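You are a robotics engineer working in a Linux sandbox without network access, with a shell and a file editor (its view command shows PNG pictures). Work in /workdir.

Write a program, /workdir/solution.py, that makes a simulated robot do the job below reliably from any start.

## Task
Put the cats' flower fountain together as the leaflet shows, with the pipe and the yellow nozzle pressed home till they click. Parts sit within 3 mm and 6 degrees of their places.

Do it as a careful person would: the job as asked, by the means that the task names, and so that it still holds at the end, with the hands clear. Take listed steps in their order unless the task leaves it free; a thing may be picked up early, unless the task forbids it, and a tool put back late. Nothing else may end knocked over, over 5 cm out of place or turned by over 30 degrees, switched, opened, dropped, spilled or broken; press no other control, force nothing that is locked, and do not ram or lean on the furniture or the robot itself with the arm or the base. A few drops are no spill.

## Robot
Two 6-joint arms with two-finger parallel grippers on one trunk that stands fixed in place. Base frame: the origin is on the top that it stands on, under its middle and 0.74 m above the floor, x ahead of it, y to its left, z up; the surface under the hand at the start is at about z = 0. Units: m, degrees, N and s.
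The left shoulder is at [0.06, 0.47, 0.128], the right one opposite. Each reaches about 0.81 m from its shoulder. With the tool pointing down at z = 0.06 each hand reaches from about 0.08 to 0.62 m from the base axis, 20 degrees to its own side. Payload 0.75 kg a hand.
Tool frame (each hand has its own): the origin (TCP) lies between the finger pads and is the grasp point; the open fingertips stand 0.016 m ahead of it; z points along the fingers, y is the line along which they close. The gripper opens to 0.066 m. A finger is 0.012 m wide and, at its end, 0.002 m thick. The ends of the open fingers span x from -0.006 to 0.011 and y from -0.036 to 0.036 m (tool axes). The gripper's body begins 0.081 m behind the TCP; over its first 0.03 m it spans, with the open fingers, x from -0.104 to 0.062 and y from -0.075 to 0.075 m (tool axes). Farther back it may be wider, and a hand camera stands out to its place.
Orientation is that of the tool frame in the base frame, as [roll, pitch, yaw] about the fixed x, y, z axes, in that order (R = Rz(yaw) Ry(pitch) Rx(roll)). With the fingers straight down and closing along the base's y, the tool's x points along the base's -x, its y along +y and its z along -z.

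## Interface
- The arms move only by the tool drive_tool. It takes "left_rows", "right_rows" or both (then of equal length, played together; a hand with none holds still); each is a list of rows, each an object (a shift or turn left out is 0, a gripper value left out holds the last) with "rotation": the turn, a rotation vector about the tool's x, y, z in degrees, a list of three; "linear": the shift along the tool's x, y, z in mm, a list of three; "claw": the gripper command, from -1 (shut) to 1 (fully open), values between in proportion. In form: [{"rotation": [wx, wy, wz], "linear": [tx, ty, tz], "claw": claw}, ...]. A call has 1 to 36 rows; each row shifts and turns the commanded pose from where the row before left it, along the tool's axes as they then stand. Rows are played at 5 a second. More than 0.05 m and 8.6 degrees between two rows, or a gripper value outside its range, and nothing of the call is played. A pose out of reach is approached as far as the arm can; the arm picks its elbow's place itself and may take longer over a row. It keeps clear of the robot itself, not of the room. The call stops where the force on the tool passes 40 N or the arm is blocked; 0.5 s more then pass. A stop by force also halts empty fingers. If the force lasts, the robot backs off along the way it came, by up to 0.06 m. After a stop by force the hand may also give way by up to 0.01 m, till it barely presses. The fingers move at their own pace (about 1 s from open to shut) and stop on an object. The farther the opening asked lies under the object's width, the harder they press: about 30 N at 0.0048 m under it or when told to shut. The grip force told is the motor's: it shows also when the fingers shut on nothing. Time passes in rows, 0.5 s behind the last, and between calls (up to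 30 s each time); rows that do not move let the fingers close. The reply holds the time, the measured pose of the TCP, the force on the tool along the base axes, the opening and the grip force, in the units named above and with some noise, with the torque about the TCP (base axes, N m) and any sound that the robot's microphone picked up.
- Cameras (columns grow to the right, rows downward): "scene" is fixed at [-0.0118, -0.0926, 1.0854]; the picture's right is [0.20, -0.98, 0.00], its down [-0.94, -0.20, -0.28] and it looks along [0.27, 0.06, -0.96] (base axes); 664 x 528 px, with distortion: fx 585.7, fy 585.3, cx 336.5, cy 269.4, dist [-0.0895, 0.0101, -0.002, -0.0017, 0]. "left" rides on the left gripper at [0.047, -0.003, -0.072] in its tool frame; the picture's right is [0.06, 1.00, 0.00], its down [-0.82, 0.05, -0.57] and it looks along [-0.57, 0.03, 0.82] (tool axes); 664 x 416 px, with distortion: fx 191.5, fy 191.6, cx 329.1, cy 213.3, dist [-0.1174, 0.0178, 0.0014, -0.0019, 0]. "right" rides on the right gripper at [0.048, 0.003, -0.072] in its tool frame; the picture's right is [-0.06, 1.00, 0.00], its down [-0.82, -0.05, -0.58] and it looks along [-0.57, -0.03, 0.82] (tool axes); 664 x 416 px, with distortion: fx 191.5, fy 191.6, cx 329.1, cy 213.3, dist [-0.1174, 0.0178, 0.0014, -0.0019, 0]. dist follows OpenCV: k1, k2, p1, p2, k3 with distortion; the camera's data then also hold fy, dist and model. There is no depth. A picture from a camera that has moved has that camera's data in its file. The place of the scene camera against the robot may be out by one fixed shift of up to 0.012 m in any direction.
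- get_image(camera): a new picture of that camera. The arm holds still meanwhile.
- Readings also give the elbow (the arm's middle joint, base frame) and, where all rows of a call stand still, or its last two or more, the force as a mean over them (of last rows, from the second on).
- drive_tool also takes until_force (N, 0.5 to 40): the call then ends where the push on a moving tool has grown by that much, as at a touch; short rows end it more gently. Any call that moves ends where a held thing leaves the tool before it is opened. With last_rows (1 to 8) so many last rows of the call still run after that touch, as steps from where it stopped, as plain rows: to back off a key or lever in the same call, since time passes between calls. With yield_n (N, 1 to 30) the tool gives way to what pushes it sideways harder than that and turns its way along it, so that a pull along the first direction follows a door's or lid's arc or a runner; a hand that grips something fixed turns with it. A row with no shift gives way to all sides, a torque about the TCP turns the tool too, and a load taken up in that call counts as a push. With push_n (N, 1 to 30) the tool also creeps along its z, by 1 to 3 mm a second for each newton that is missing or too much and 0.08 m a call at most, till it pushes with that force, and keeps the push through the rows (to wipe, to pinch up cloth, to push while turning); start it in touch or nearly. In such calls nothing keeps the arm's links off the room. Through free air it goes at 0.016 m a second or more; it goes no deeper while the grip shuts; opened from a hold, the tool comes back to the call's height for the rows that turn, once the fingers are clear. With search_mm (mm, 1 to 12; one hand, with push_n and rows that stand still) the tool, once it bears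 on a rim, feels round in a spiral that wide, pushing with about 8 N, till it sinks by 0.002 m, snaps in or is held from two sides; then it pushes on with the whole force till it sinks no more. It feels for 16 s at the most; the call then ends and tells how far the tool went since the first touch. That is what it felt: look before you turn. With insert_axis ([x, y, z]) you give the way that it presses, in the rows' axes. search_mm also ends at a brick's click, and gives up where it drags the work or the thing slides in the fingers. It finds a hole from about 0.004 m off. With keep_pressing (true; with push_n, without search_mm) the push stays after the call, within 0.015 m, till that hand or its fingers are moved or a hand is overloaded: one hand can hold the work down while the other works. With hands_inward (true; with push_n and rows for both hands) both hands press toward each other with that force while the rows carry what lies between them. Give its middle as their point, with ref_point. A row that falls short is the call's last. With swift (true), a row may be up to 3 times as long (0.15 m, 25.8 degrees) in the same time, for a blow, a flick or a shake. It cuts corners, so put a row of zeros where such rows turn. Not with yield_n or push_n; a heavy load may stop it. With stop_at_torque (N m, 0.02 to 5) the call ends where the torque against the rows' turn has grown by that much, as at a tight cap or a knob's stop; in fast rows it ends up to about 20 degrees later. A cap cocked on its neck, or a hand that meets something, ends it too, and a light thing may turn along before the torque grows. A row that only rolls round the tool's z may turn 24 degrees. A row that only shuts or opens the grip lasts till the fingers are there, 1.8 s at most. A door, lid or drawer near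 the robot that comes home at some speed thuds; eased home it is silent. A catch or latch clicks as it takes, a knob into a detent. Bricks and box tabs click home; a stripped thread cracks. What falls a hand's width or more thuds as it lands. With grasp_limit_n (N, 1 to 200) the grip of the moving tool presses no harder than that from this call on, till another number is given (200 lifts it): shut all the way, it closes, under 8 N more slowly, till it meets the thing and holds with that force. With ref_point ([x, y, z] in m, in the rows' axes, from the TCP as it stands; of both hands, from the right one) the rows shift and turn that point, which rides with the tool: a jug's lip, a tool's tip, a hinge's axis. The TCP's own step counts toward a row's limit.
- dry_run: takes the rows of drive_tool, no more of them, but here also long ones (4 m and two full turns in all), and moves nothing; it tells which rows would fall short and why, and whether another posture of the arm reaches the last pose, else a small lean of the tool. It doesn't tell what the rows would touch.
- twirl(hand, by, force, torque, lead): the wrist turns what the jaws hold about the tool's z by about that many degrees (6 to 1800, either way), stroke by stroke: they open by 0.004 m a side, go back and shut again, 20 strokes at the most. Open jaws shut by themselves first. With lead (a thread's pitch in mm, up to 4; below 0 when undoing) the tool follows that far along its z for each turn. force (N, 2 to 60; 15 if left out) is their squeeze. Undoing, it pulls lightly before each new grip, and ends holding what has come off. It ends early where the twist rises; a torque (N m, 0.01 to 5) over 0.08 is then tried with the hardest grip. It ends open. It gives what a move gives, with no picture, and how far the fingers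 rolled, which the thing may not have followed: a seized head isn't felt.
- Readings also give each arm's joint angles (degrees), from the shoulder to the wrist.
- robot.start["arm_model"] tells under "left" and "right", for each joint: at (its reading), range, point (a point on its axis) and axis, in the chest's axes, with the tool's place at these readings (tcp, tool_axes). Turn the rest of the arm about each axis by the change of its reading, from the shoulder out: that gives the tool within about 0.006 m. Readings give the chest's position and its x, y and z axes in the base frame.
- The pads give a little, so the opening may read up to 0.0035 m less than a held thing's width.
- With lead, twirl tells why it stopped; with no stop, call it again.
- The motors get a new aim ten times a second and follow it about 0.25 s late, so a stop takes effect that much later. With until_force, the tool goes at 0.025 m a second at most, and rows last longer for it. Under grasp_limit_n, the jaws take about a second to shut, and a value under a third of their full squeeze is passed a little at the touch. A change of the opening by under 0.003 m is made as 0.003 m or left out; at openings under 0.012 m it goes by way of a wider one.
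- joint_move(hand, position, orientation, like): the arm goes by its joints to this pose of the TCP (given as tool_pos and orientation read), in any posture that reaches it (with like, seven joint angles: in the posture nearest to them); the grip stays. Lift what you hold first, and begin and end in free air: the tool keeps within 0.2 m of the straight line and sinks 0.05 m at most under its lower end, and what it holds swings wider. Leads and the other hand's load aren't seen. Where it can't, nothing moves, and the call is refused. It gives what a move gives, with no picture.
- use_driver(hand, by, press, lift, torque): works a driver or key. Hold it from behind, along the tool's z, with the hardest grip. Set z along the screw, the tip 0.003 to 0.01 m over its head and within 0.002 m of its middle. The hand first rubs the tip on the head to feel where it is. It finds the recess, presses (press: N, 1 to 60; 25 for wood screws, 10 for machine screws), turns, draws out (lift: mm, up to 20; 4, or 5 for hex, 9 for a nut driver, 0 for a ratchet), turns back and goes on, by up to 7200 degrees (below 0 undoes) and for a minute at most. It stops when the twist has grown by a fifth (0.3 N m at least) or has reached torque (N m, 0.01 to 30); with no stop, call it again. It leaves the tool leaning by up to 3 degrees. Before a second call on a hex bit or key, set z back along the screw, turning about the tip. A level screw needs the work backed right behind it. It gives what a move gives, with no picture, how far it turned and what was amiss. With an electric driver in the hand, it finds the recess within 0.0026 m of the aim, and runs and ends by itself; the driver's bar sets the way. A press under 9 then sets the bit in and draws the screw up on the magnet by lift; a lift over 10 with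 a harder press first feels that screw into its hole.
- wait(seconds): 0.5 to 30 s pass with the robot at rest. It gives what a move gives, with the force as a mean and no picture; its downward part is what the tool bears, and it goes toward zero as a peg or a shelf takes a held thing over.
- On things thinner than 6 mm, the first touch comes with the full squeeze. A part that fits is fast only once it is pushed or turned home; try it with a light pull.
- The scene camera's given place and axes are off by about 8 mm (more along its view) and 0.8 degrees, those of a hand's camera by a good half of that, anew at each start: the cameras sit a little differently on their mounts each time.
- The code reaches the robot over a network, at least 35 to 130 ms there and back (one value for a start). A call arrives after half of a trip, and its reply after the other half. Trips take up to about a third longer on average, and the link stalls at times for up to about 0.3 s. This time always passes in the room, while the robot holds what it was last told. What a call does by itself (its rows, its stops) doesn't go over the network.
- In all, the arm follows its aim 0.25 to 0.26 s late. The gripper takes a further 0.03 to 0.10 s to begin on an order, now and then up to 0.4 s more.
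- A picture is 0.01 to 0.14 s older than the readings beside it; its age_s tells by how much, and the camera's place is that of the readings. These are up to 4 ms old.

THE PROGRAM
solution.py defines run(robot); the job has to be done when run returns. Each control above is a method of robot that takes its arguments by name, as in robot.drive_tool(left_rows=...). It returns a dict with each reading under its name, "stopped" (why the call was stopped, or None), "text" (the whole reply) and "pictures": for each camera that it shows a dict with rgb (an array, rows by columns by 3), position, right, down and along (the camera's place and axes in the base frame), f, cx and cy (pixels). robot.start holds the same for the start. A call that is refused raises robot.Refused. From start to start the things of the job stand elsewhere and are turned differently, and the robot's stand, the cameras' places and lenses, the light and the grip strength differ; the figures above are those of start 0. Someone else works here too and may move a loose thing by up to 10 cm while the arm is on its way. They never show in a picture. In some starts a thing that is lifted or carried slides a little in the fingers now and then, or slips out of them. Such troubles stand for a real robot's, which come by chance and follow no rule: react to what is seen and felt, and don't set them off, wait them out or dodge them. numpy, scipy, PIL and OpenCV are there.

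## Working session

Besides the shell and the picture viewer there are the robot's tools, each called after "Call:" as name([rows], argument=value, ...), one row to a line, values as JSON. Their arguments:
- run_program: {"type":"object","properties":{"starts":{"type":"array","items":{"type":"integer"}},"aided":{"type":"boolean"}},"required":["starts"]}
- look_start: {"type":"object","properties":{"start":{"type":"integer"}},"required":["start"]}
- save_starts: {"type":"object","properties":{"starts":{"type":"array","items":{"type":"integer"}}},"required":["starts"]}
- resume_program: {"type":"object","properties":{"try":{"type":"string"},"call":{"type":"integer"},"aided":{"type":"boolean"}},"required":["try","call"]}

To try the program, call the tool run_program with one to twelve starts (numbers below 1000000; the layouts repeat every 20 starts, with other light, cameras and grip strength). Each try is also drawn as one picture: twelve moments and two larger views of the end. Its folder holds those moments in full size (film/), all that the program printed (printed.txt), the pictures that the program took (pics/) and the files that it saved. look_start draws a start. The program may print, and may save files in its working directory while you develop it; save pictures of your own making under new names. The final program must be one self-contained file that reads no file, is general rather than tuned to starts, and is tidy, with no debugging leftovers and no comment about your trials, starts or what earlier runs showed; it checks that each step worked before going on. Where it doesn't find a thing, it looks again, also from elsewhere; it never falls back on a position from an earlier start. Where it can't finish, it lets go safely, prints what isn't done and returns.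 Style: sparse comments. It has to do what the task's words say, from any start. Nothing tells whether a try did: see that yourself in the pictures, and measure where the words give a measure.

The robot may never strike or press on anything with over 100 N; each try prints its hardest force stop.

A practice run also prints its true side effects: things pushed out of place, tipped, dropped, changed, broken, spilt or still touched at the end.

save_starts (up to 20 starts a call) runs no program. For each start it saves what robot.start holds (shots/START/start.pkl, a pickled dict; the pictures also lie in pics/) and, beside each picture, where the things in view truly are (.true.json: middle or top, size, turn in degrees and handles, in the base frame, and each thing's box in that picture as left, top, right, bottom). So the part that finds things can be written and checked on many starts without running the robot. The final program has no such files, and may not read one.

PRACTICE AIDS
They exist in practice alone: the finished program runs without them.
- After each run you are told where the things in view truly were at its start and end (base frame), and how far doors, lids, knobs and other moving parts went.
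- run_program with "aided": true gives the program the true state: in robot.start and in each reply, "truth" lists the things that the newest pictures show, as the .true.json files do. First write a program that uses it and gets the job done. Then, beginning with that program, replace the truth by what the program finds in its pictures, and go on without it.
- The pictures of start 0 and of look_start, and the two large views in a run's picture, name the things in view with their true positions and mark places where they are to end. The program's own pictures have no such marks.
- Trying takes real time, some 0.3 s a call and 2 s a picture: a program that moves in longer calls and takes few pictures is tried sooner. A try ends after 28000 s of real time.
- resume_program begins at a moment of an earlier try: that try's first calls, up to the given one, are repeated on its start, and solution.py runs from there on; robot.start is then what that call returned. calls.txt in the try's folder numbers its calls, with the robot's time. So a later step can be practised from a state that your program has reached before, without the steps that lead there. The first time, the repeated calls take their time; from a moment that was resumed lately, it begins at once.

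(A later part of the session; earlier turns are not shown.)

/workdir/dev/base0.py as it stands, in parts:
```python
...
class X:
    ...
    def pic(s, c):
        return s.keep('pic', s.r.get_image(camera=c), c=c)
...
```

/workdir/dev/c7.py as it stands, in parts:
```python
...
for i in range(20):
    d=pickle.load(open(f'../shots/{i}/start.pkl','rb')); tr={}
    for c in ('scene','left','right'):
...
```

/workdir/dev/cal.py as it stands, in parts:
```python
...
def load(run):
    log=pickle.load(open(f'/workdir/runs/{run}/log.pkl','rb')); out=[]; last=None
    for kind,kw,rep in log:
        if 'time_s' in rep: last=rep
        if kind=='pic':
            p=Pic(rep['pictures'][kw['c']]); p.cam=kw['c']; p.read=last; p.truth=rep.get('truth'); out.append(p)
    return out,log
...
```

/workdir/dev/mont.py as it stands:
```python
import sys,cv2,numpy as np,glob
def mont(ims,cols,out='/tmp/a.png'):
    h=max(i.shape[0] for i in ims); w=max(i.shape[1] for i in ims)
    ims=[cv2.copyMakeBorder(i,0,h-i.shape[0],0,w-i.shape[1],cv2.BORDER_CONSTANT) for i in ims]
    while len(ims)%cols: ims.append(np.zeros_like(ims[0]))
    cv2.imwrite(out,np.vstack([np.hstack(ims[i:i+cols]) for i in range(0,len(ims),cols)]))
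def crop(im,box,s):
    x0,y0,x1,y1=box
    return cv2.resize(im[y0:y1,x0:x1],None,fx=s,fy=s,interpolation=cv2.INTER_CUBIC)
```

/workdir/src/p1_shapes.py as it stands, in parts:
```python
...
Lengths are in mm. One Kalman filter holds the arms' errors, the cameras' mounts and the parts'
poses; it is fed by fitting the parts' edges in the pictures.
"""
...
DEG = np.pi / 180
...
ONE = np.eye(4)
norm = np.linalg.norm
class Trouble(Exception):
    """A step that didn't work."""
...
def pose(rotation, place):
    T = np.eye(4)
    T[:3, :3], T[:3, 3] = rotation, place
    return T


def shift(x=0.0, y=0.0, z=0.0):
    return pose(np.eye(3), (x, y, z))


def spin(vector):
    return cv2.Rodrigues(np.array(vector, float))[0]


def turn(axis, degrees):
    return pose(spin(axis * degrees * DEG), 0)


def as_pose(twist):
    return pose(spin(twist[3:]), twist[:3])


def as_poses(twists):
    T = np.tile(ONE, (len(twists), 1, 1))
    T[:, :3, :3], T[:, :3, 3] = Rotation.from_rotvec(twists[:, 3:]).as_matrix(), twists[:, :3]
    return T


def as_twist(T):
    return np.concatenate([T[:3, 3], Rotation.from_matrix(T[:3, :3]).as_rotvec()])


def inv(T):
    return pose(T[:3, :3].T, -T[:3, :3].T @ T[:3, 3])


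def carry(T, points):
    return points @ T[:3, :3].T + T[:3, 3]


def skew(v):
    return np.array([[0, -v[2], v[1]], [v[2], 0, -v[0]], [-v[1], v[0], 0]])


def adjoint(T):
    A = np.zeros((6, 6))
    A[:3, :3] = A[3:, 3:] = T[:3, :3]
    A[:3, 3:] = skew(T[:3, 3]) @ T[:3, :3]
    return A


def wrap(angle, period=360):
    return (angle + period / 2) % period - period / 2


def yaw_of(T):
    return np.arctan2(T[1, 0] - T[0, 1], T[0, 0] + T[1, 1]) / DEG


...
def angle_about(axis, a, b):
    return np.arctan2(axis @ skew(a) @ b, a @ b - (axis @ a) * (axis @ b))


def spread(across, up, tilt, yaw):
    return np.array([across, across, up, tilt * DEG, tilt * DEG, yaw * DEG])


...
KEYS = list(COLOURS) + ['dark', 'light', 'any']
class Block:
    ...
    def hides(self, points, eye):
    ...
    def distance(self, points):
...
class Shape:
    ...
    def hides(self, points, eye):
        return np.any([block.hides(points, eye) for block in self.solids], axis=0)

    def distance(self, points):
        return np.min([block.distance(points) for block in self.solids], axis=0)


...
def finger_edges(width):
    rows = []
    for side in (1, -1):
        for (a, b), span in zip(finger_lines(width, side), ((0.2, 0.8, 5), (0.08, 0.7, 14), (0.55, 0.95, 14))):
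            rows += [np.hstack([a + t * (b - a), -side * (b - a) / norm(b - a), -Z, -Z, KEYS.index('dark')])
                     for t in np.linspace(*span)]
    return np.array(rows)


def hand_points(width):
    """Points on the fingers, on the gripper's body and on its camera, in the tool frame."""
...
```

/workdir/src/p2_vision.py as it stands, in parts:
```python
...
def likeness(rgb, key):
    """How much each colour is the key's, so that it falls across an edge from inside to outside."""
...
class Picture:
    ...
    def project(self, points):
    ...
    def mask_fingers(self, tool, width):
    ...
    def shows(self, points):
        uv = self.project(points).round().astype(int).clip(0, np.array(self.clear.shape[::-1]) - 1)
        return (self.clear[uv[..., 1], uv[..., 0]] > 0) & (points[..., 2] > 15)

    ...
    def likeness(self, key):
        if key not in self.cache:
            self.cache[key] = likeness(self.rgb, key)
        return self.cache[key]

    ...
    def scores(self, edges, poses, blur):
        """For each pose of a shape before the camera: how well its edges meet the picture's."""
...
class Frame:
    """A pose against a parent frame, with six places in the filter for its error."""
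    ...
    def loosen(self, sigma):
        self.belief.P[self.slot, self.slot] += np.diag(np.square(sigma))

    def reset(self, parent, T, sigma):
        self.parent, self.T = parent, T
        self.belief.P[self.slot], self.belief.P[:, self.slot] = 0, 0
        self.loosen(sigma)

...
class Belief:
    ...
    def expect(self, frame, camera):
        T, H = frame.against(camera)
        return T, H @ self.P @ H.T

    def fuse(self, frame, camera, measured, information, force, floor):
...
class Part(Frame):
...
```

```bash
cd /workdir/src && sed -i 's/np.hstack(\[a + t \* (b - a), -side \* (b - a)/np.hstack([a + t * (b - a), side * (b - a)/' p1_shapes.py && cat > p3_arm.py <<'E'


# ---------------------------------------------------------------- arms

class Joints(Frame):
    """The joints of an arm. Its errors are six offsets and the sag of the middle four."""

    def __init__(self, belief, start, name):
        model, chest = start['arm_model'][name], np.array(start['chest position']) * 1000
        used = [0, 1, 3, 4, 5, 6]
        self.zero, self.limits = np.array(model['at'])[used] * DEG, np.array(model['range'])[used] * DEG
        self.points, self.axes = np.array(model['point'])[used] * 1000 + chest, np.array(model['axis'])[used]
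        self.axes /= norm(self.axes, axis=1)[:, None]
        self.tool = pose(Rotation.from_matrix(np.transpose(model['tool_axes'])).as_matrix(),
                         np.array(model['tcp']) * 1000 + chest)
        self.shoulder, self.wrist = self.points[1], carry(inv(self.tool), self.points[4])
        self.upper, self.fore = self.points[2] - self.shoulder, self.points[4] - self.points[2]
        self.error = np.array([0, 0, 0, 0, 0, 0, -0.4, -1, 0, 0]) * DEG
        self.q = self.zero
        base = Frame(belief, None, ONE, spread(4, 4, 0.35, 0.35))
        super().__init__(belief, base, self.tool, np.array([1, 1, 2, 2.5, 2.5, 2.5, 0.6, 0.8, 0.5, 0.5]) * DEG)

    def forward(self, q):
        """The tool's pose, and the twist of each joint."""
        T, twists = ONE, np.zeros((6, 6))
        for k, (point, axis) in enumerate(zip(self.points, self.axes)):
            twists[3:, k] = T[:3, :3] @ axis
            twists[:3, k] = skew(carry(T, point)) @ twists[3:, k]
            R = spin(axis * (q[k] - self.zero[k]))
            T = T @ pose(R, point - R @ point)
        return T @ self.tool, twists

    def inverse(self, T):
        """The joint angles with the elbow up and the wrist bent down, and how near to a limit they are."""
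        axes, q = self.axes, np.zeros(6)
        target = carry(T, self.wrist) - self.shoulder
        a, b = norm(self.upper), norm(self.fore)
        bend = np.arccos(np.clip((target @ target - a * a - b * b) / (2 * a * b), -1, 0.9999))
        q[2] = bend - angle_about(axes[2], self.upper, self.fore)
        q[0] = angle_about(axes[0], skew(axes[1]) @ Z, target)
        R = spin(axes[0] * q[0])
        q[1] = angle_about(axes[1], self.upper + spin(axes[2] * q[2]) @ self.fore, R.T @ target)
        R = (R @ spin(axes[1] * (q[1] + q[2]))).T @ T[:3, :3] @ self.tool[:3, :3].T
        fore, last = self.fore / b, axes[5] * np.sign(axes[5] @ self.tool[:3, 2])
        q[4] = np.arccos(np.clip(fore @ R @ last, -1, 1)) - angle_about(axes[4], fore, last)
        q[3] = angle_about(axes[3], spin(axes[4] * q[4]) @ last, R @ last)
        R = (spin(axes[3] * q[3]) @ spin(axes[4] * q[4])).T @ R
        q[5] = angle_about(axes[5], self.tool[:3, 0], R @ self.tool[:3, 0])
        q = wrap(q + self.zero, 2 * np.pi)
        room = np.minimum(q - self.limits[:, 0], self.limits[:, 1] - q).min()
        return q, min(room, bend - 12 * DEG, q[4] - 12 * DEG, 100 * DEG - abs(q[3])) / DEG

    def bent(self, q):
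        T, twists = self.forward(q)
        lever = (twists[:3] + skew(T[:3, 3]).T @ twists[3:])[2] / 400
        spring = np.hstack([np.eye(6), np.diag(lever)[:, 1:5]])
        T, twists = self.forward(q + spring @ self.error)
        return T, twists @ spring

    def set(self, q):
        self.q = q
        self.T, self.twists = self.bent(q)

    def correct(self, change):
        self.error = self.error + change
        self.set(self.q)

    def locate(self):
        W, J = self.parent.locate()
        J[:, self.slot] += adjoint(W) @ self.twists
        return W @ self.T, J


def between(A, B, t):
    change = as_twist(inv(A) @ B)
    return pose(A[:3, :3] @ spin(change[3:] * t), A[:3, 3] + t * (B[:3, 3] - A[:3, 3]))


def row(A, B):
    change = as_twist(inv(A) @ B)
    return {'linear': change[:3].tolist(), 'rotation': (change[3:] / DEG).tolist()}


class Arm:
    PLAY = np.array([0.3, 0.55, 0.5, 0.1, 0.1, 0.3]) * DEG
    STIFFNESS = np.array([250, 250, 300, 45, 45, 20]) * 1000.0
    DRIFT = spread(0.35, 0.35, 0.1, 0.1)

    def __init__(self, robot, belief, name, on_reply):
        self.robot, self.name, self.on_reply = robot, name, on_reply
        self.joints = Joints(belief, robot.start, name)
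        self.tool = Frame(belief, self.joints, ONE, self.DRIFT)
        self.side = np.sign(self.joints.shoulder[1])
        self.read(robot.start)
        self.aim, self.slack, self.bias = self.joints.q, np.zeros(6), np.zeros(6)
        self.mount = inv(self.reading) @ Picture(robot.start['pictures'][name]).pose
        self.camera = Frame(belief, self.tool, self.mount, spread(3.5, 3.5, 0.4, 0.4))
        self.camera.name, self.camera.arm = name, self
        self.load = None

    def read(self, reply):
        get = lambda key: np.array(reply[f'{self.name}_{key}'])
        self.width, self.force = float(get('width')) * 1000, get('force')
        self.now_at(pose(Rotation.from_euler('xyz', get('orientation'), degrees=True).as_matrix(),
                         get('tool_pos') * 1000))

    def now_at(self, reading):
        """Takes a reading; what the arm's model leaves unexplained changes as it moves."""
        before, self.reading = self.joints.T, reading
        self.joints.set(self.joints.inverse(reading)[0])
        moved = as_twist(inv(before) @ self.joints.T)
        keep = np.exp(-(norm(moved[:3]) + 100 * norm(moved[3:])) / 150)
        P, slot = self.tool.belief.P, self.tool.slot
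        P[slot] *= keep
        P[:, slot] *= keep
        self.tool.T = as_pose(keep * as_twist(self.tool.T))
        self.tool.loosen(self.DRIFT * np.sqrt(1 - keep ** 2))

    def angles(self, goal):
        """The joint readings at which the tool truly has this pose, and their room to the limits."""
        goal = inv(self.joints.parent.world) @ goal @ inv(self.tool.T)
        reading = goal @ inv(self.joints.T) @ self.reading
        for _ in range(3):
            q, room = self.joints.inverse(reading)
            reading = goal @ inv(self.joints.bent(q)[0]) @ self.joints.forward(q)[0]
        return self.joints.inverse(reading)

    def balls(self, tool=None, q=None):
        """Centres and radii of balls that cover the hand and the arm."""
        tool, q = (self.tool.world, self.joints.q) if tool is None else (tool, q)
        joints = self.joints
        change = (q - joints.zero)[:, None] * joints.axes
        elbow = joints.shoulder + spin(change[0]) @ spin(change[1]) @ joints.upper
        corners = [joints.shoulder, elbow, carry(tool, joints.wrist), carry(tool, -125 * Z)]
        links = np.vstack([np.linspace(a, b, 8) for a, b in zip(corners, corners[1:])])
        hand = hand_points(self.width)
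        radii = np.interp(hand[:, 2], (-80, 16), (13, 2.5))
        return np.vstack([carry(tool, hand), links]), np.concatenate([radii, np.full(len(links), 45)])

    def drive(self, rows, **options):
        for first in range(0, len(rows), 36):
            reply = self.robot.drive_tool(**{self.name + '_rows': rows[first:first + 36]}, **options)
            self.on_reply(reply)
            if reply['stopped']:
                self.aim, self.slack = self.joints.q, np.zeros(6)
                break
        return reply

    def follow(self, path, touching=False, force=None):
        """Moves through joint angles, leading each joint by its friction's play."""
        here, slack, rows = self.joints.q, self.slack, []
        before = self.joints.forward(self.aim)[0]
        for q in path:
            moving = abs(q - here) > 0.04 * DEG
            slack = np.where(moving, np.sign(q - here) * self.PLAY, slack)
            here = np.where(moving, q, here)
            self.aim = here + slack + self.bias
            if force is not None:
                T, twists = self.joints.forward(q)
                self.aim = self.aim + force @ (twists[:3] + skew(T[:3, 3]).T @ twists[3:]) / self.STIFFNESS
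            after = self.joints.forward(self.aim)[0]
            change = as_twist(inv(before) @ after)
            count = int(max(norm(change[:3]) / 45, norm(change[3:]) / (8.3 * DEG))) + 1
            poses = [between(before, after, k / count) for k in range(count + 1)]
            rows += [row(a, b) for a, b in zip(poses, poses[1:])]
            before = after
        reply = self.drive(rows)
        if not reply['stopped']:
            self.slack = np.clip(slack + here - self.joints.q, -self.PLAY, self.PLAY)
            if not touching:
                self.learn()
        return reply

    def learn(self):
        self.bias = np.clip(self.aim - self.joints.q - self.slack, -2 * DEG, 2 * DEG)

    def slide(self, goal, pace=8, **options):
        """Moves the tool along a straight line, by about `pace` a row."""
        start = self.tool.world
        change = as_twist(inv(start) @ goal)
        count = int((norm(change[:3]) + 100 * norm(change[3:])) / pace) + 1
        return self.follow([self.angles(between(start, goal, (k + 1) / count))[0] for k in range(count)], **options)

    def settle(self, goal, within=1.0, point=np.zeros(3), tries=5):
        for _ in range(tries):
            miss = carry(self.tool.world, point) - carry(goal, point)
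            if norm(miss * (1, 1, 0.6)) < within and norm(as_twist(inv(goal) @ self.tool.world)[3:]) < within * DEG:
                break
            self.slide(goal)

    def route(self, start, goal):
        """Poses on the way: the wrist goes straight while the tool turns about the vertical."""
        joints = self.joints
        q0, q1 = joints.inverse(start)[0], joints.inverse(goal)[0]
        turns = (q1 - q0)[[0, 5]] @ np.sign(joints.axes[[0, 5], 2]) / DEG
        yaw = turns + wrap(yaw_of(goal @ inv(start)) - turns)
        wrists = carry(start, joints.wrist), carry(goal, joints.wrist)
        length = max(norm(wrists[1] - wrists[0]) / 32, norm(goal[:3, 3] - start[:3, 3]) / 32, abs(yaw) / 5.5,
                     norm(as_twist(inv(start) @ goal)[3:]) / (5.5 * DEG))
        poses = []
        for t in np.linspace(0, 1, int(length) + 4)[1:]:
            t = t - 0.4 * np.sin(2 * np.pi * t) / (2 * np.pi)
            T = turn(Z, t * yaw) @ between(start, turn(Z, -yaw) @ goal, t)
            poses.append(pose(T[:3, :3], wrists[0] + t * (wrists[1] - wrists[0]) - T[:3, :3] @ joints.wrist))
        return poses

    def travel(self, goal):
        reply = self.follow([self.angles(T)[0] for T in self.route(self.tool.world, goal)])
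        if reply['stopped']:
            raise Trouble(f'the {self.name} arm was stopped: {reply["stopped"]}')

    def grip(self, width, limit=200):
        rows = [{'claw': float(np.clip(width / 33 - 1, -1, 1))}, {}, {}]
        self.drive(rows, grasp_limit_n=limit)
E
cat > p4_eyes.py <<'E'


# ---------------------------------------------------------------- looking

WORK_ZONE = np.array([(110, -600), (520, 600)])
TRAY_FLOOR = 5


class Eyes:
    def __init__(self, robot, belief, arms, parts):
        self.robot, self.belief, self.arms, self.parts = robot, belief, arms, parts
        self.scene = Frame(belief, None, Picture(robot.start['pictures']['scene']).pose, spread(7, 10, 0.7, 0.7))
        self.scene.name, self.scene.arm = 'scene', None
        self.random = np.random.default_rng(0)

    def shoot(self, camera):
        picture = Picture(self.robot.get_image(camera=camera.name)['pictures'][camera.name])
        picture.camera, picture.seen = camera, {}
        if camera.arm:
            camera.arm.now_at(picture.pose @ inv(camera.arm.mount))
            picture.bare = picture.clear.copy()
            picture.mask_fingers(inv(camera.T), camera.arm.width)
        return picture

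    def viewer(self, picture, part):
        """A function from the part's pose before the camera to those of its edges that show."""
        camera = inv(picture.camera.world)
        others = [(other.shape, camera @ other.world) for other in self.parts if other.known and other is not part]
        balls = [arm.balls() for arm in self.arms if arm is not picture.camera.arm]
        centres, radii = carry(camera, np.vstack([b[0] for b in balls])), np.concatenate([b[1] for b in balls])

        def in_line(points, centres, radii):
            length = norm(points, axis=1, keepdims=True)
            along = points / length @ centres.T
            nearest = along.clip(0, length)
            return (centres ** 2).sum(1) - 2 * nearest * along + nearest ** 2 < radii ** 2

        def visible(T):
            edges = part.shape.edges
            toward = inv(T)[:3, 3] - edges[:, :3]
            edges = edges[((toward * edges[:, 6:9]).sum(1) > 0) & ((toward * edges[:, 9:12]).sum(1) > 0)
                          & picture.shows(carry(T, edges[:, :3]))]
            points, middle = carry(T, edges[:, :3]), carry(T, part.shape.middle)[None]
            near = in_line(middle, centres, radii + part.shape.size)[0]
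            hidden = in_line(points, centres[near], radii[near]).any(1)
            for shape, W in others + [(part.shape, T)]:
                if in_line(middle, carry(W, shape.middle)[None], shape.size + part.shape.size).any():
                    hidden |= shape.hides(carry(inv(W), points), inv(W)[:3, 3])
            return edges[~hidden]

        return visible

    def climb(self, picture, edges, poses, blur, shake):
        """The best of many poses, bettered in ever sharper pictures. `shake` moves one by about a pixel."""
        edges = edges[edges[:, 12] != KEYS.index('any')]
        edges = edges[self.random.permutation(len(edges))[:110]]
        while True:
            poses = poses[np.argsort(-picture.scores(edges, poses, blur))[:24]]
            if blur < 1:
                return poses
            twists = self.random.standard_normal((600, 6)) @ shake.T * blur * 0.6
            poses, blur = np.concatenate([poses, np.repeat(poses, 25, 0) @ as_poses(twists)]), blur / 1.6

    @staticmethod
    def floor(picture, shape, T):
        """The part of a fit's error that no number of edge points averages out."""
        ray = carry(T, shape.middle)
        pixel = norm(ray) / picture.focal[0]
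        along = T[:3, :3].T @ ray / shape.size * 0.12 * pixel
        covariance = np.diag(np.repeat([0.1 + 0.08 * pixel, 0.15 * pixel / shape.size + 0.05 * DEG], 3) ** 2)
        covariance[:3, :3] += np.outer(along, along)
        return covariance

    def fit(self, picture, part, doubt=np.zeros(6), turned=0):
        """Fits a part near where it is believed to be; None if too little of it would show."""
        expected, covariance = self.belief.expect(part, picture.camera)
        expected = expected @ turn(Z, turned)
        floor = self.floor(picture, part.shape, expected)
        covariance = covariance + floor + np.diag(doubt ** 2)
        visible = self.viewer(picture, part)
        edges = visible(expected)
        if len(edges) < 20:
            return None
        root = np.linalg.cholesky(covariance)
        poses = expected @ as_poses(self.random.standard_normal((1500, 6)) @ root.T * 1.2)
        uv = picture.project(carry(expected, edges[:, :3]))
        extent = np.sqrt(uv.var(0).sum())
        if extent < 2.5:
            return None
        stray = np.sqrt(np.mean([(picture.project(carry(T, edges[:, :3])) - uv) ** 2 for T in poses[:20]]))
        start = expected
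        if stray > 1:
            blur = 1.6 ** round(np.log(np.clip(min(stray / 2.5, extent / 4), 1, 7)) / np.log(1.6))
            start = self.climb(picture, edges, poses[:int(150 * stray)], blur, root / stray)[0]
        fit = Fit(picture, visible, start, expected, covariance)
        fit.floor, fit.doubt = floor, doubt
        fit.good = fit.count >= 20 and fit.quality > 0.55 and fit.surprise < 4.5
        return fit

    def accept(self, picture, part, fit):
        part.loosen(fit.doubt)
        self.belief.fuse(part, picture.camera, fit.pose, fit.information, fit.force, fit.floor)
        picture.seen[part] = fit

    def track(self, picture, part, doubt=np.zeros(6)):
        fit = self.fit(picture, part, doubt)
        if fit and fit.good:
            self.accept(picture, part, fit)
        return fit and fit.good

    def look(self, camera):
        """Takes a picture and updates the belief by all known parts in it, the largest first."""
        picture = self.shoot(camera)
        for part in sorted(self.parts, key=lambda part: -part.shape.size):
            if part.known and part.shape.colour:
                self.track(picture, part)
        return picture

    def calibrate(self, arm):
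        """Finds the hand camera's mount from the open fingers in its picture."""
        picture = self.shoot(arm.camera)
        picture.clear, edges = picture.bare, finger_edges(arm.width)
        expected, covariance = self.belief.expect(arm.tool, arm.camera)
        root = np.linalg.cholesky(covariance)
        poses = expected @ as_poses(self.random.standard_normal((3000, 6)) @ root.T * 1.2)
        start = self.climb(picture, edges, poses, 1.6 ** 3, root / 8)[0]
        floor = np.diag(spread(0.2, 0.3, 0.15, 0.15) ** 2)
        fit = Fit(picture, lambda T: edges, start, expected, covariance + floor)
        if fit.quality > 0.6:
            self.belief.fuse(arm.tool, arm.camera, fit.pose, fit.information, fit.force, floor)
        return fit

    def find(self, picture, part):
        """Looks for a part all over the picture, where its colour shows."""
        shape, camera = part.shape, picture.camera.world
        height, size = shape.anchor
        pixel = (camera[2, 3] - height) / picture.focal[0]
        like = cv2.GaussianBlur(picture.likeness(KEYS.index(shape.colour)), (0, 0), max(1, 0.4 * size / pixel))
        v, u = np.nonzero((like * picture.clear)[::2, ::2] > 0.3)
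        if len(u) < 2:
            return None
        rays = picture.rays(np.column_stack([u, v]) * 2.0) @ camera[:3, :3].T
        places = camera[:3, 3] + rays * (height + TRAY_FLOOR - camera[2, 3]) / rays[:, 2:].clip(None, -0.01)
        chance = like[2 * v, 2 * u] ** 3 * ((places[:, :2] > WORK_ZONE[0]) & (places[:, :2] < WORK_ZONE[1])).all(1)
        for other in self.parts:
            if other.known and other is not part and other.shape.colour:
                chance *= other.shape.distance(carry(inv(other.world), places * (1, 1, 0) + 8 * Z)) > 3
        if not chance.any():
            return None
        count = 8000
        twists = np.zeros((count, 6))
        twists[:, :2] = places[self.random.choice(len(u), count, p=chance / chance.sum()), :2]
        twists[:, :2] += self.random.normal(0, 0.25 * size, (count, 2))
        twists[:, 2] = TRAY_FLOOR * (part.name != 'basin')
        twists[:, 5] = self.random.uniform(0, shape.period * DEG, count)
        edges = shape.edges[shape.edges[:, 8] + shape.edges[:, 11] >= 0]
        blur = 1.6 ** round(np.log(np.clip(shape.size / pixel / 8, 1.6, 7)) / np.log(1.6))
        shake = np.diag([1, 1, 0, 0, 0, bool(shape.period) / shape.size]) * pixel
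        poses = camera @ self.climb(picture, edges, inv(camera) @ as_poses(twists), blur, shake)
        return self.choose(picture, part, poses)

    def choose(self, picture, part, poses):
        """Adopts the best fitting of several resting poses, if it fits well."""
        starts = []
        for T in poses:
            if len(starts) < 3 and all(norm(T[:3, 3] - S[:3, 3]) > 8 for S in starts):
                starts.append(T)
        if part.shape.period == 360:
            starts += [T @ turn(Z, 180) for T in starts]
        sigma = spread(8, 2 * (part.name != 'basin') + 0.2, 0.1, 6 * bool(part.shape.period) + 0.1)
        best = None
        for T in starts:
            part.reset(None, T, sigma)
            expected, covariance = self.belief.expect(part, picture.camera)
            floor = self.floor(picture, part.shape, expected)
            fit = Fit(picture, self.viewer(picture, part), expected, expected, covariance + floor)
            fit.floor, fit.doubt, fit.start = floor, np.zeros(6), T
            fit.merit = fit.quality * fit.count / (fit.count + 15)
            if best is None or fit.merit > best.merit:
                best = fit
        part.known = best.merit > 0.5
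        if part.known:
            part.reset(None, best.start, sigma)
            self.accept(picture, part, best)
        return best
E
cd /workdir/dev && cat > lib.py <<'E'
import glob,pickle,json,sys,time
for f in sorted(glob.glob('/workdir/src/p[1-9]*.py')): exec(compile(open(f).read(),f,'exec'))
from mont import *
np.set_printoptions(precision=2,suppress=True,linewidth=220,floatmode='fixed',sign=' ')
NAMES={'fountain basin':'basin','fountain pump':'pump','intake sponge':'sponge','filter holder':'holder','carbon filter':'filter','fountain cover':'cover','fountain flower':'flower','riser pipe':'pipe','yellow nozzle':'nozzle','flower fountain tray':'tray'}
def truth_list(things): return [(NAMES[t['name']],shift(t['centre'][0]*1000,t['centre'][1]*1000,t['foot_top_z'][0]*1000)@turn(Z,t['yaw'])) for t in things if t['name'] in NAMES]
def truth_of(i):
    tr={}
    for c in ('scene','left','right'):
        for t in json.load(open(f'/workdir/shots/{i}/pics/000_{c}.true.json'))['things']: tr[t['name'],tuple(t['centre'])]=t
    return truth_list(tr.values())
def miss(part,tl):
    c=[T for n,T in tl if n==part.name]
    if not c: return None
    W=part.world; T=min(c,key=lambda T:norm(T[:3,3]-W[:3,3]))
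    return np.r_[W[:3,3]-T[:3,3],wrap(yaw_of(W)-yaw_of(T),part.shape.period) if part.shape.period else 0]
def overlay(pic,fits,scale=2,box=None):
    im=cv2.resize(pic.rgb[...,::-1].clip(0,255).astype(np.uint8),None,fx=scale,fy=scale,interpolation=cv2.INTER_CUBIC)
    for f in fits:
        if f is None or not f.count: continue
        for u,m in zip(pic.project(carry(f.pose,f.edges[:,:3])),f.met): cv2.circle(im,tuple((((u+.5)*scale-.5)*16).astype(int)),14,(255,0,255) if m else (0,0,255),-1,cv2.LINE_AA,4)
    return im if box is None else im[box[1]*scale:box[3]*scale,box[0]*scale:box[2]*scale]
E
cat > t1.py <<'E'
from lib import *
class Mock:
    def __init__(s,st): s.start=st
    def get_image(s,camera): return s.start
ims=[]
for i in map(int,sys.argv[1:]):
    r=Mock(pickle.load(open(f'../shots/{i}/start.pkl','rb'))); tl=truth_of(i); t0=time.time()
    b=Belief(); arms=[Arm(r,b,n,None) for n in('left','right')]
    parts=[Part(b,n) for n in 'basin cover holder filter filter flower pump sponge nozzle pipe'.split()]
    e=Eyes(r,b,arms,parts); out=[]
    for a in arms:
        q,_=a.joints.inverse(a.reading); f=e.calibrate(a); out.append('%s ik %.2f q %.2f %s'%(a.name,norm(as_twist(inv(a.reading)@a.joints.forward(q)[0])),f.quality,as_twist(inv(a.mount)@a.camera.T)[:3]))
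    print(i,*out)
    for cam in (e.scene,arms[0].camera,arms[1].camera):
        p=e.look(cam); s=' %-5s'%cam.name+' '.join('%s:%.2f'%(k.name[:3],f.quality) for k,f in p.seen.items())+' |'
        for pt in parts:
            if not pt.known:
                f=e.find(p,pt); m=miss(pt,tl)
                if f is None: continue
                ok=m is not None and norm(m[:2])<25 and abs(m[3])<10
                s+=' %s %.2f/%d%s'%(pt.name,f.merit,f.count,('' if ok else ' WRONG%s'%m) if pt.known else '-')
        print(s); ims.append(overlay(p,p.seen.values(),1))
    print('   t %.1f'%(time.time()-t0),'missing',[p.name for p in parts if not p.known])
mont(ims[:6],3)
E
python t1.py 0 1 2 3
```

```text
0 left ik 0.02 q 0.97 [ 1.86  2.51 -0.77] right ik 0.03 q 1.00 [-0.65 -0.99  4.36]
 scene | basin 0.15/205- cover 0.93/192 holder 0.31/372- filter 0.76/56 filter 0.07/12- flower 0.69/84 pump 0.50/148- sponge 0.83/93 nozzle 0.30/46- pipe 0.19/106-
 left cov:1.00 flo:0.68 spo:0.95 | basin 0.39/139- holder 0.08/389- filter 0.32/167- pump 0.58/104 nozzle 0.64/46 pipe 0.27/34-
 rightcov:0.99 fil:0.91 flo:0.89 noz:0.76 | basin 0.59/300 holder 0.61/433 filter 0.90/167 pipe 0.40/74-
   t 6.3 missing ['pipe']
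1 left ik 0.08 q 1.00 [ 2.81 -1.52  3.04] right ik 0.05 q 1.00 [ 1.34  1.47 -2.27]
 scene | basin 0.47/214- cover 0.41/196- holder 0.19/383- filter 0.84/76 filter 0.21/106- flower 0.46/82- pump 0.39/140- sponge 0.68/93 nozzle 0.38/46- pipe 0.43/106-
 left spo:0.87 | basin 0.30/78- cover 0.95/277 holder 0.09/433- filter 0.25/167- flower 0.60/85 pump 0.70/153 nozzle 0.57/46 pipe 0.76/95
 rightcov:0.93 fil:0.98 pip:0.69 pum:0.64 flo:0.73 spo:0.72 noz:0.80 | basin 0.52/271 holder 0.53/266 filter 0.90/159
   t 6.3 missing []
2 left ik 0.03 q 1.00 [ 2.93 -5.35  1.40] right ik 0.01 q 1.00 [ 0.17  1.69 -3.54]
 scene | basin 0.74/50 WRONG[  -6.04   14.16   -0.00 -179.31] cover 0.14/138- holder 0.63/444 filter 0.74/150 filter 0.70/167 flower 0.60/85 pump 0.36/154- sponge 0.84/93 nozzle 0.44/17- pipe 0.13/106-
 left flo:0.72 spo:0.83 | cover 0.95/280 pump 0.33/145- nozzle 0.41/46- pipe 0.26/95-
 rightcov:0.98 fil:0.92 fil:0.92 flo:0.71 spo:0.61 | pump 0.20/154- nozzle 0.30/46- pipe 0.37/100-
   t 5.3 missing ['pump', 'nozzle', 'pipe']
3 left ik 0.04 q 1.00 [-1.00  0.26 -0.45] right ik 0.05 q 0.94 [-1.78  2.90 -2.36]
 scene | basin 0.50/235- cover 0.10/132- holder 0.05/70- filter 0.87/167 filter 0.24/146- flower 0.64/84 pump 0.85/150 sponge 0.84/93 nozzle 0.72/46 pipe 0.78/106
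 left pip:0.92 pum:0.76 flo:0.58 spo:0.87 noz:0.76 | basin 0.47/185- cover 0.74/197 holder 0.11/443- filter 0.36/167-
 rightcov:0.86 | basin 0.31/256- holder 0.51/300 filter 0.78/105
   t 5.3 missing ['basin']
```

```bash
cd /workdir/dev && cat > t2.py <<'E'
# replay a logged run through the estimator, parts set from the truth
from lib import *
run=sys.argv[1]; show=[int(a) for a in sys.argv[2:]]
log=pickle.load(open(f'/workdir/runs/{run}/log.pkl','rb'))
class Mock:
    def get_image(s,camera): return s.rep
r=Mock(); r.start=r.rep=log[0][2]; tl=truth_of(int(run.split('start')[1])%20)
b=Belief(); arms=[Arm(r,b,n,None) for n in('left','right')]; parts=[Part(b,n) for n,T in tl]
for p,(n,T) in zip(parts,tl): p.reset(None,T,spread(.4,.3,.05,.3)); p.known=True
e=Eyes(r,b,arms,parts)
for a in arms: e.calibrate(a)
ims=[];k=0;Q={}
fit0=e.fit
def fit(pic,part,*a,**kw):
    f=fit0(pic,part,*a,**kw); pic.all=getattr(pic,'all',[])+[(part,f)]; return f
e.fit=fit
for kind,kw,rep in log[1:]:
    if 'time_s' in rep:
        for a in arms: a.read(rep)
    if kind=='pic':
        r.rep=rep; t0=time.time(); p=e.look({'scene':e.scene,'left':arms[0].camera,'right':arms[1].camera}[kw['c']])
        A=[(pt,f) for pt,f in p.all if f and f.count]
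        for pt,f in A: Q.setdefault(pt.name,[]).append((f.quality,f.surprise))
        if k in show:
            print(k,kw['c'],'%.1fs'%(time.time()-t0),' '.join('%s:%.2f/%d/%.1f'%(pt.name[:3],f.quality,f.count,f.surprise) for pt,f in A))
            ims.append(overlay(p,[f for pt,f in A],2,(130,0,530,220) if kw['c']!='scene' else (80,110,640,400)))
        k+=1
for n,v in Q.items(): v=np.array(v); print('%-7s'%n,len(v),'q',np.percentile(v[:,0],[10,25,50,90]),'s',np.percentile(v[:,1],[50,90,100]))
for p in parts: print(p.name[:3],miss(p,tl),end='; ')
if ims: mont(ims,2)
E
time python t2.py 007_start10 0 5 20 22 37 57
```

```text
0 scene 0.3s bas:0.70/268/2.2 cov:1.00/174/3.0 hol:0.65/444/1.4 fil:0.94/167/2.4 fil:0.83/167/2.6 pip:0.86/106/0.9 pum:0.80/151/0.7 flo:0.71/84/0.9 spo:0.94/93/1.4 noz:0.80/46/1.0
5 left 0.1s cov:0.92/253/0.8 pip:0.77/106/1.0 pum:0.48/75/2.8 flo:0.63/73/0.6 spo:0.92/93/1.9
20 left 0.3s bas:0.60/263/2.0 cov:0.89/35/1.6 hol:0.57/120/1.9 fil:0.92/119/2.6 pip:0.67/106/1.8 pum:0.72/100/1.4 flo:0.71/85/1.6 spo:0.91/65/2.1 noz:0.91/23/0.7
22 left 0.1s bas:0.54/269/4.6 hol:0.55/431/3.3 fil:0.92/146/3.2 fil:0.82/167/1.5
37 right 0.2s bas:0.60/143/2.3 hol:0.72/383/4.3 fil:0.97/124/3.4 fil:0.89/148/1.3
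57 right 0.1s bas:0.64/278/2.2 cov:0.97/176/2.0 hol:0.53/145/0.9 noz:0.87/46/1.0
basin   52 q [ 0.53  0.58  0.61  0.68] s [ 1.88  4.03  9.74]
cover   35 q [ 0.70  0.90  0.97  1.00] s [ 1.16  2.62  5.56]
holder  50 q [ 0.49  0.56  0.62  0.74] s [ 1.38  2.80  5.25]
filter  85 q [ 0.78  0.86  0.91  0.98] s [ 1.66  3.40  7.71]
pipe    41 q [ 0.58  0.63  0.67  0.75] s [ 1.16  1.83  7.01]
pump    44 q [ 0.52  0.56  0.63  0.72] s [ 1.76  2.68  3.27]
flower  44 q [ 0.63  0.67  0.69  0.77] s [ 0.87  1.77  5.42]
sponge  45 q [ 0.66  0.84  0.92  0.98] s [ 1.76  2.08  5.15]
nozzle  30 q [ 0.80  0.85  0.87  0.92] s [ 0.88  1.28  5.20]
bas [ 0.33 -0.04 -0.03  0.15]; pum [-0.48  1.84 -0.55 -0.31]; spo [-0.21  0.92 -0.12  0.06]; hol [ 0.65 -1.00  0.09 -0.19]; fil [-0.30 -0.52 -0.67 -0.16]; fil [-0.24 -1.84 -0.29  0.07]; cov [ 0.53  0.34  0.48 -0.19]; flo [-0.17  0.03  0.15  0.16]; pip [-0.11  0.16  0.50  0.00]; noz [-0.04  0.10  0.42  0.00]; tra [ 0.00  0.00  0.00  0.00]; tra [ 0.00  0.00  0.00  0.00]; 
real	0m9.778s
user	0m18.294s
sys	0m0.252s
```

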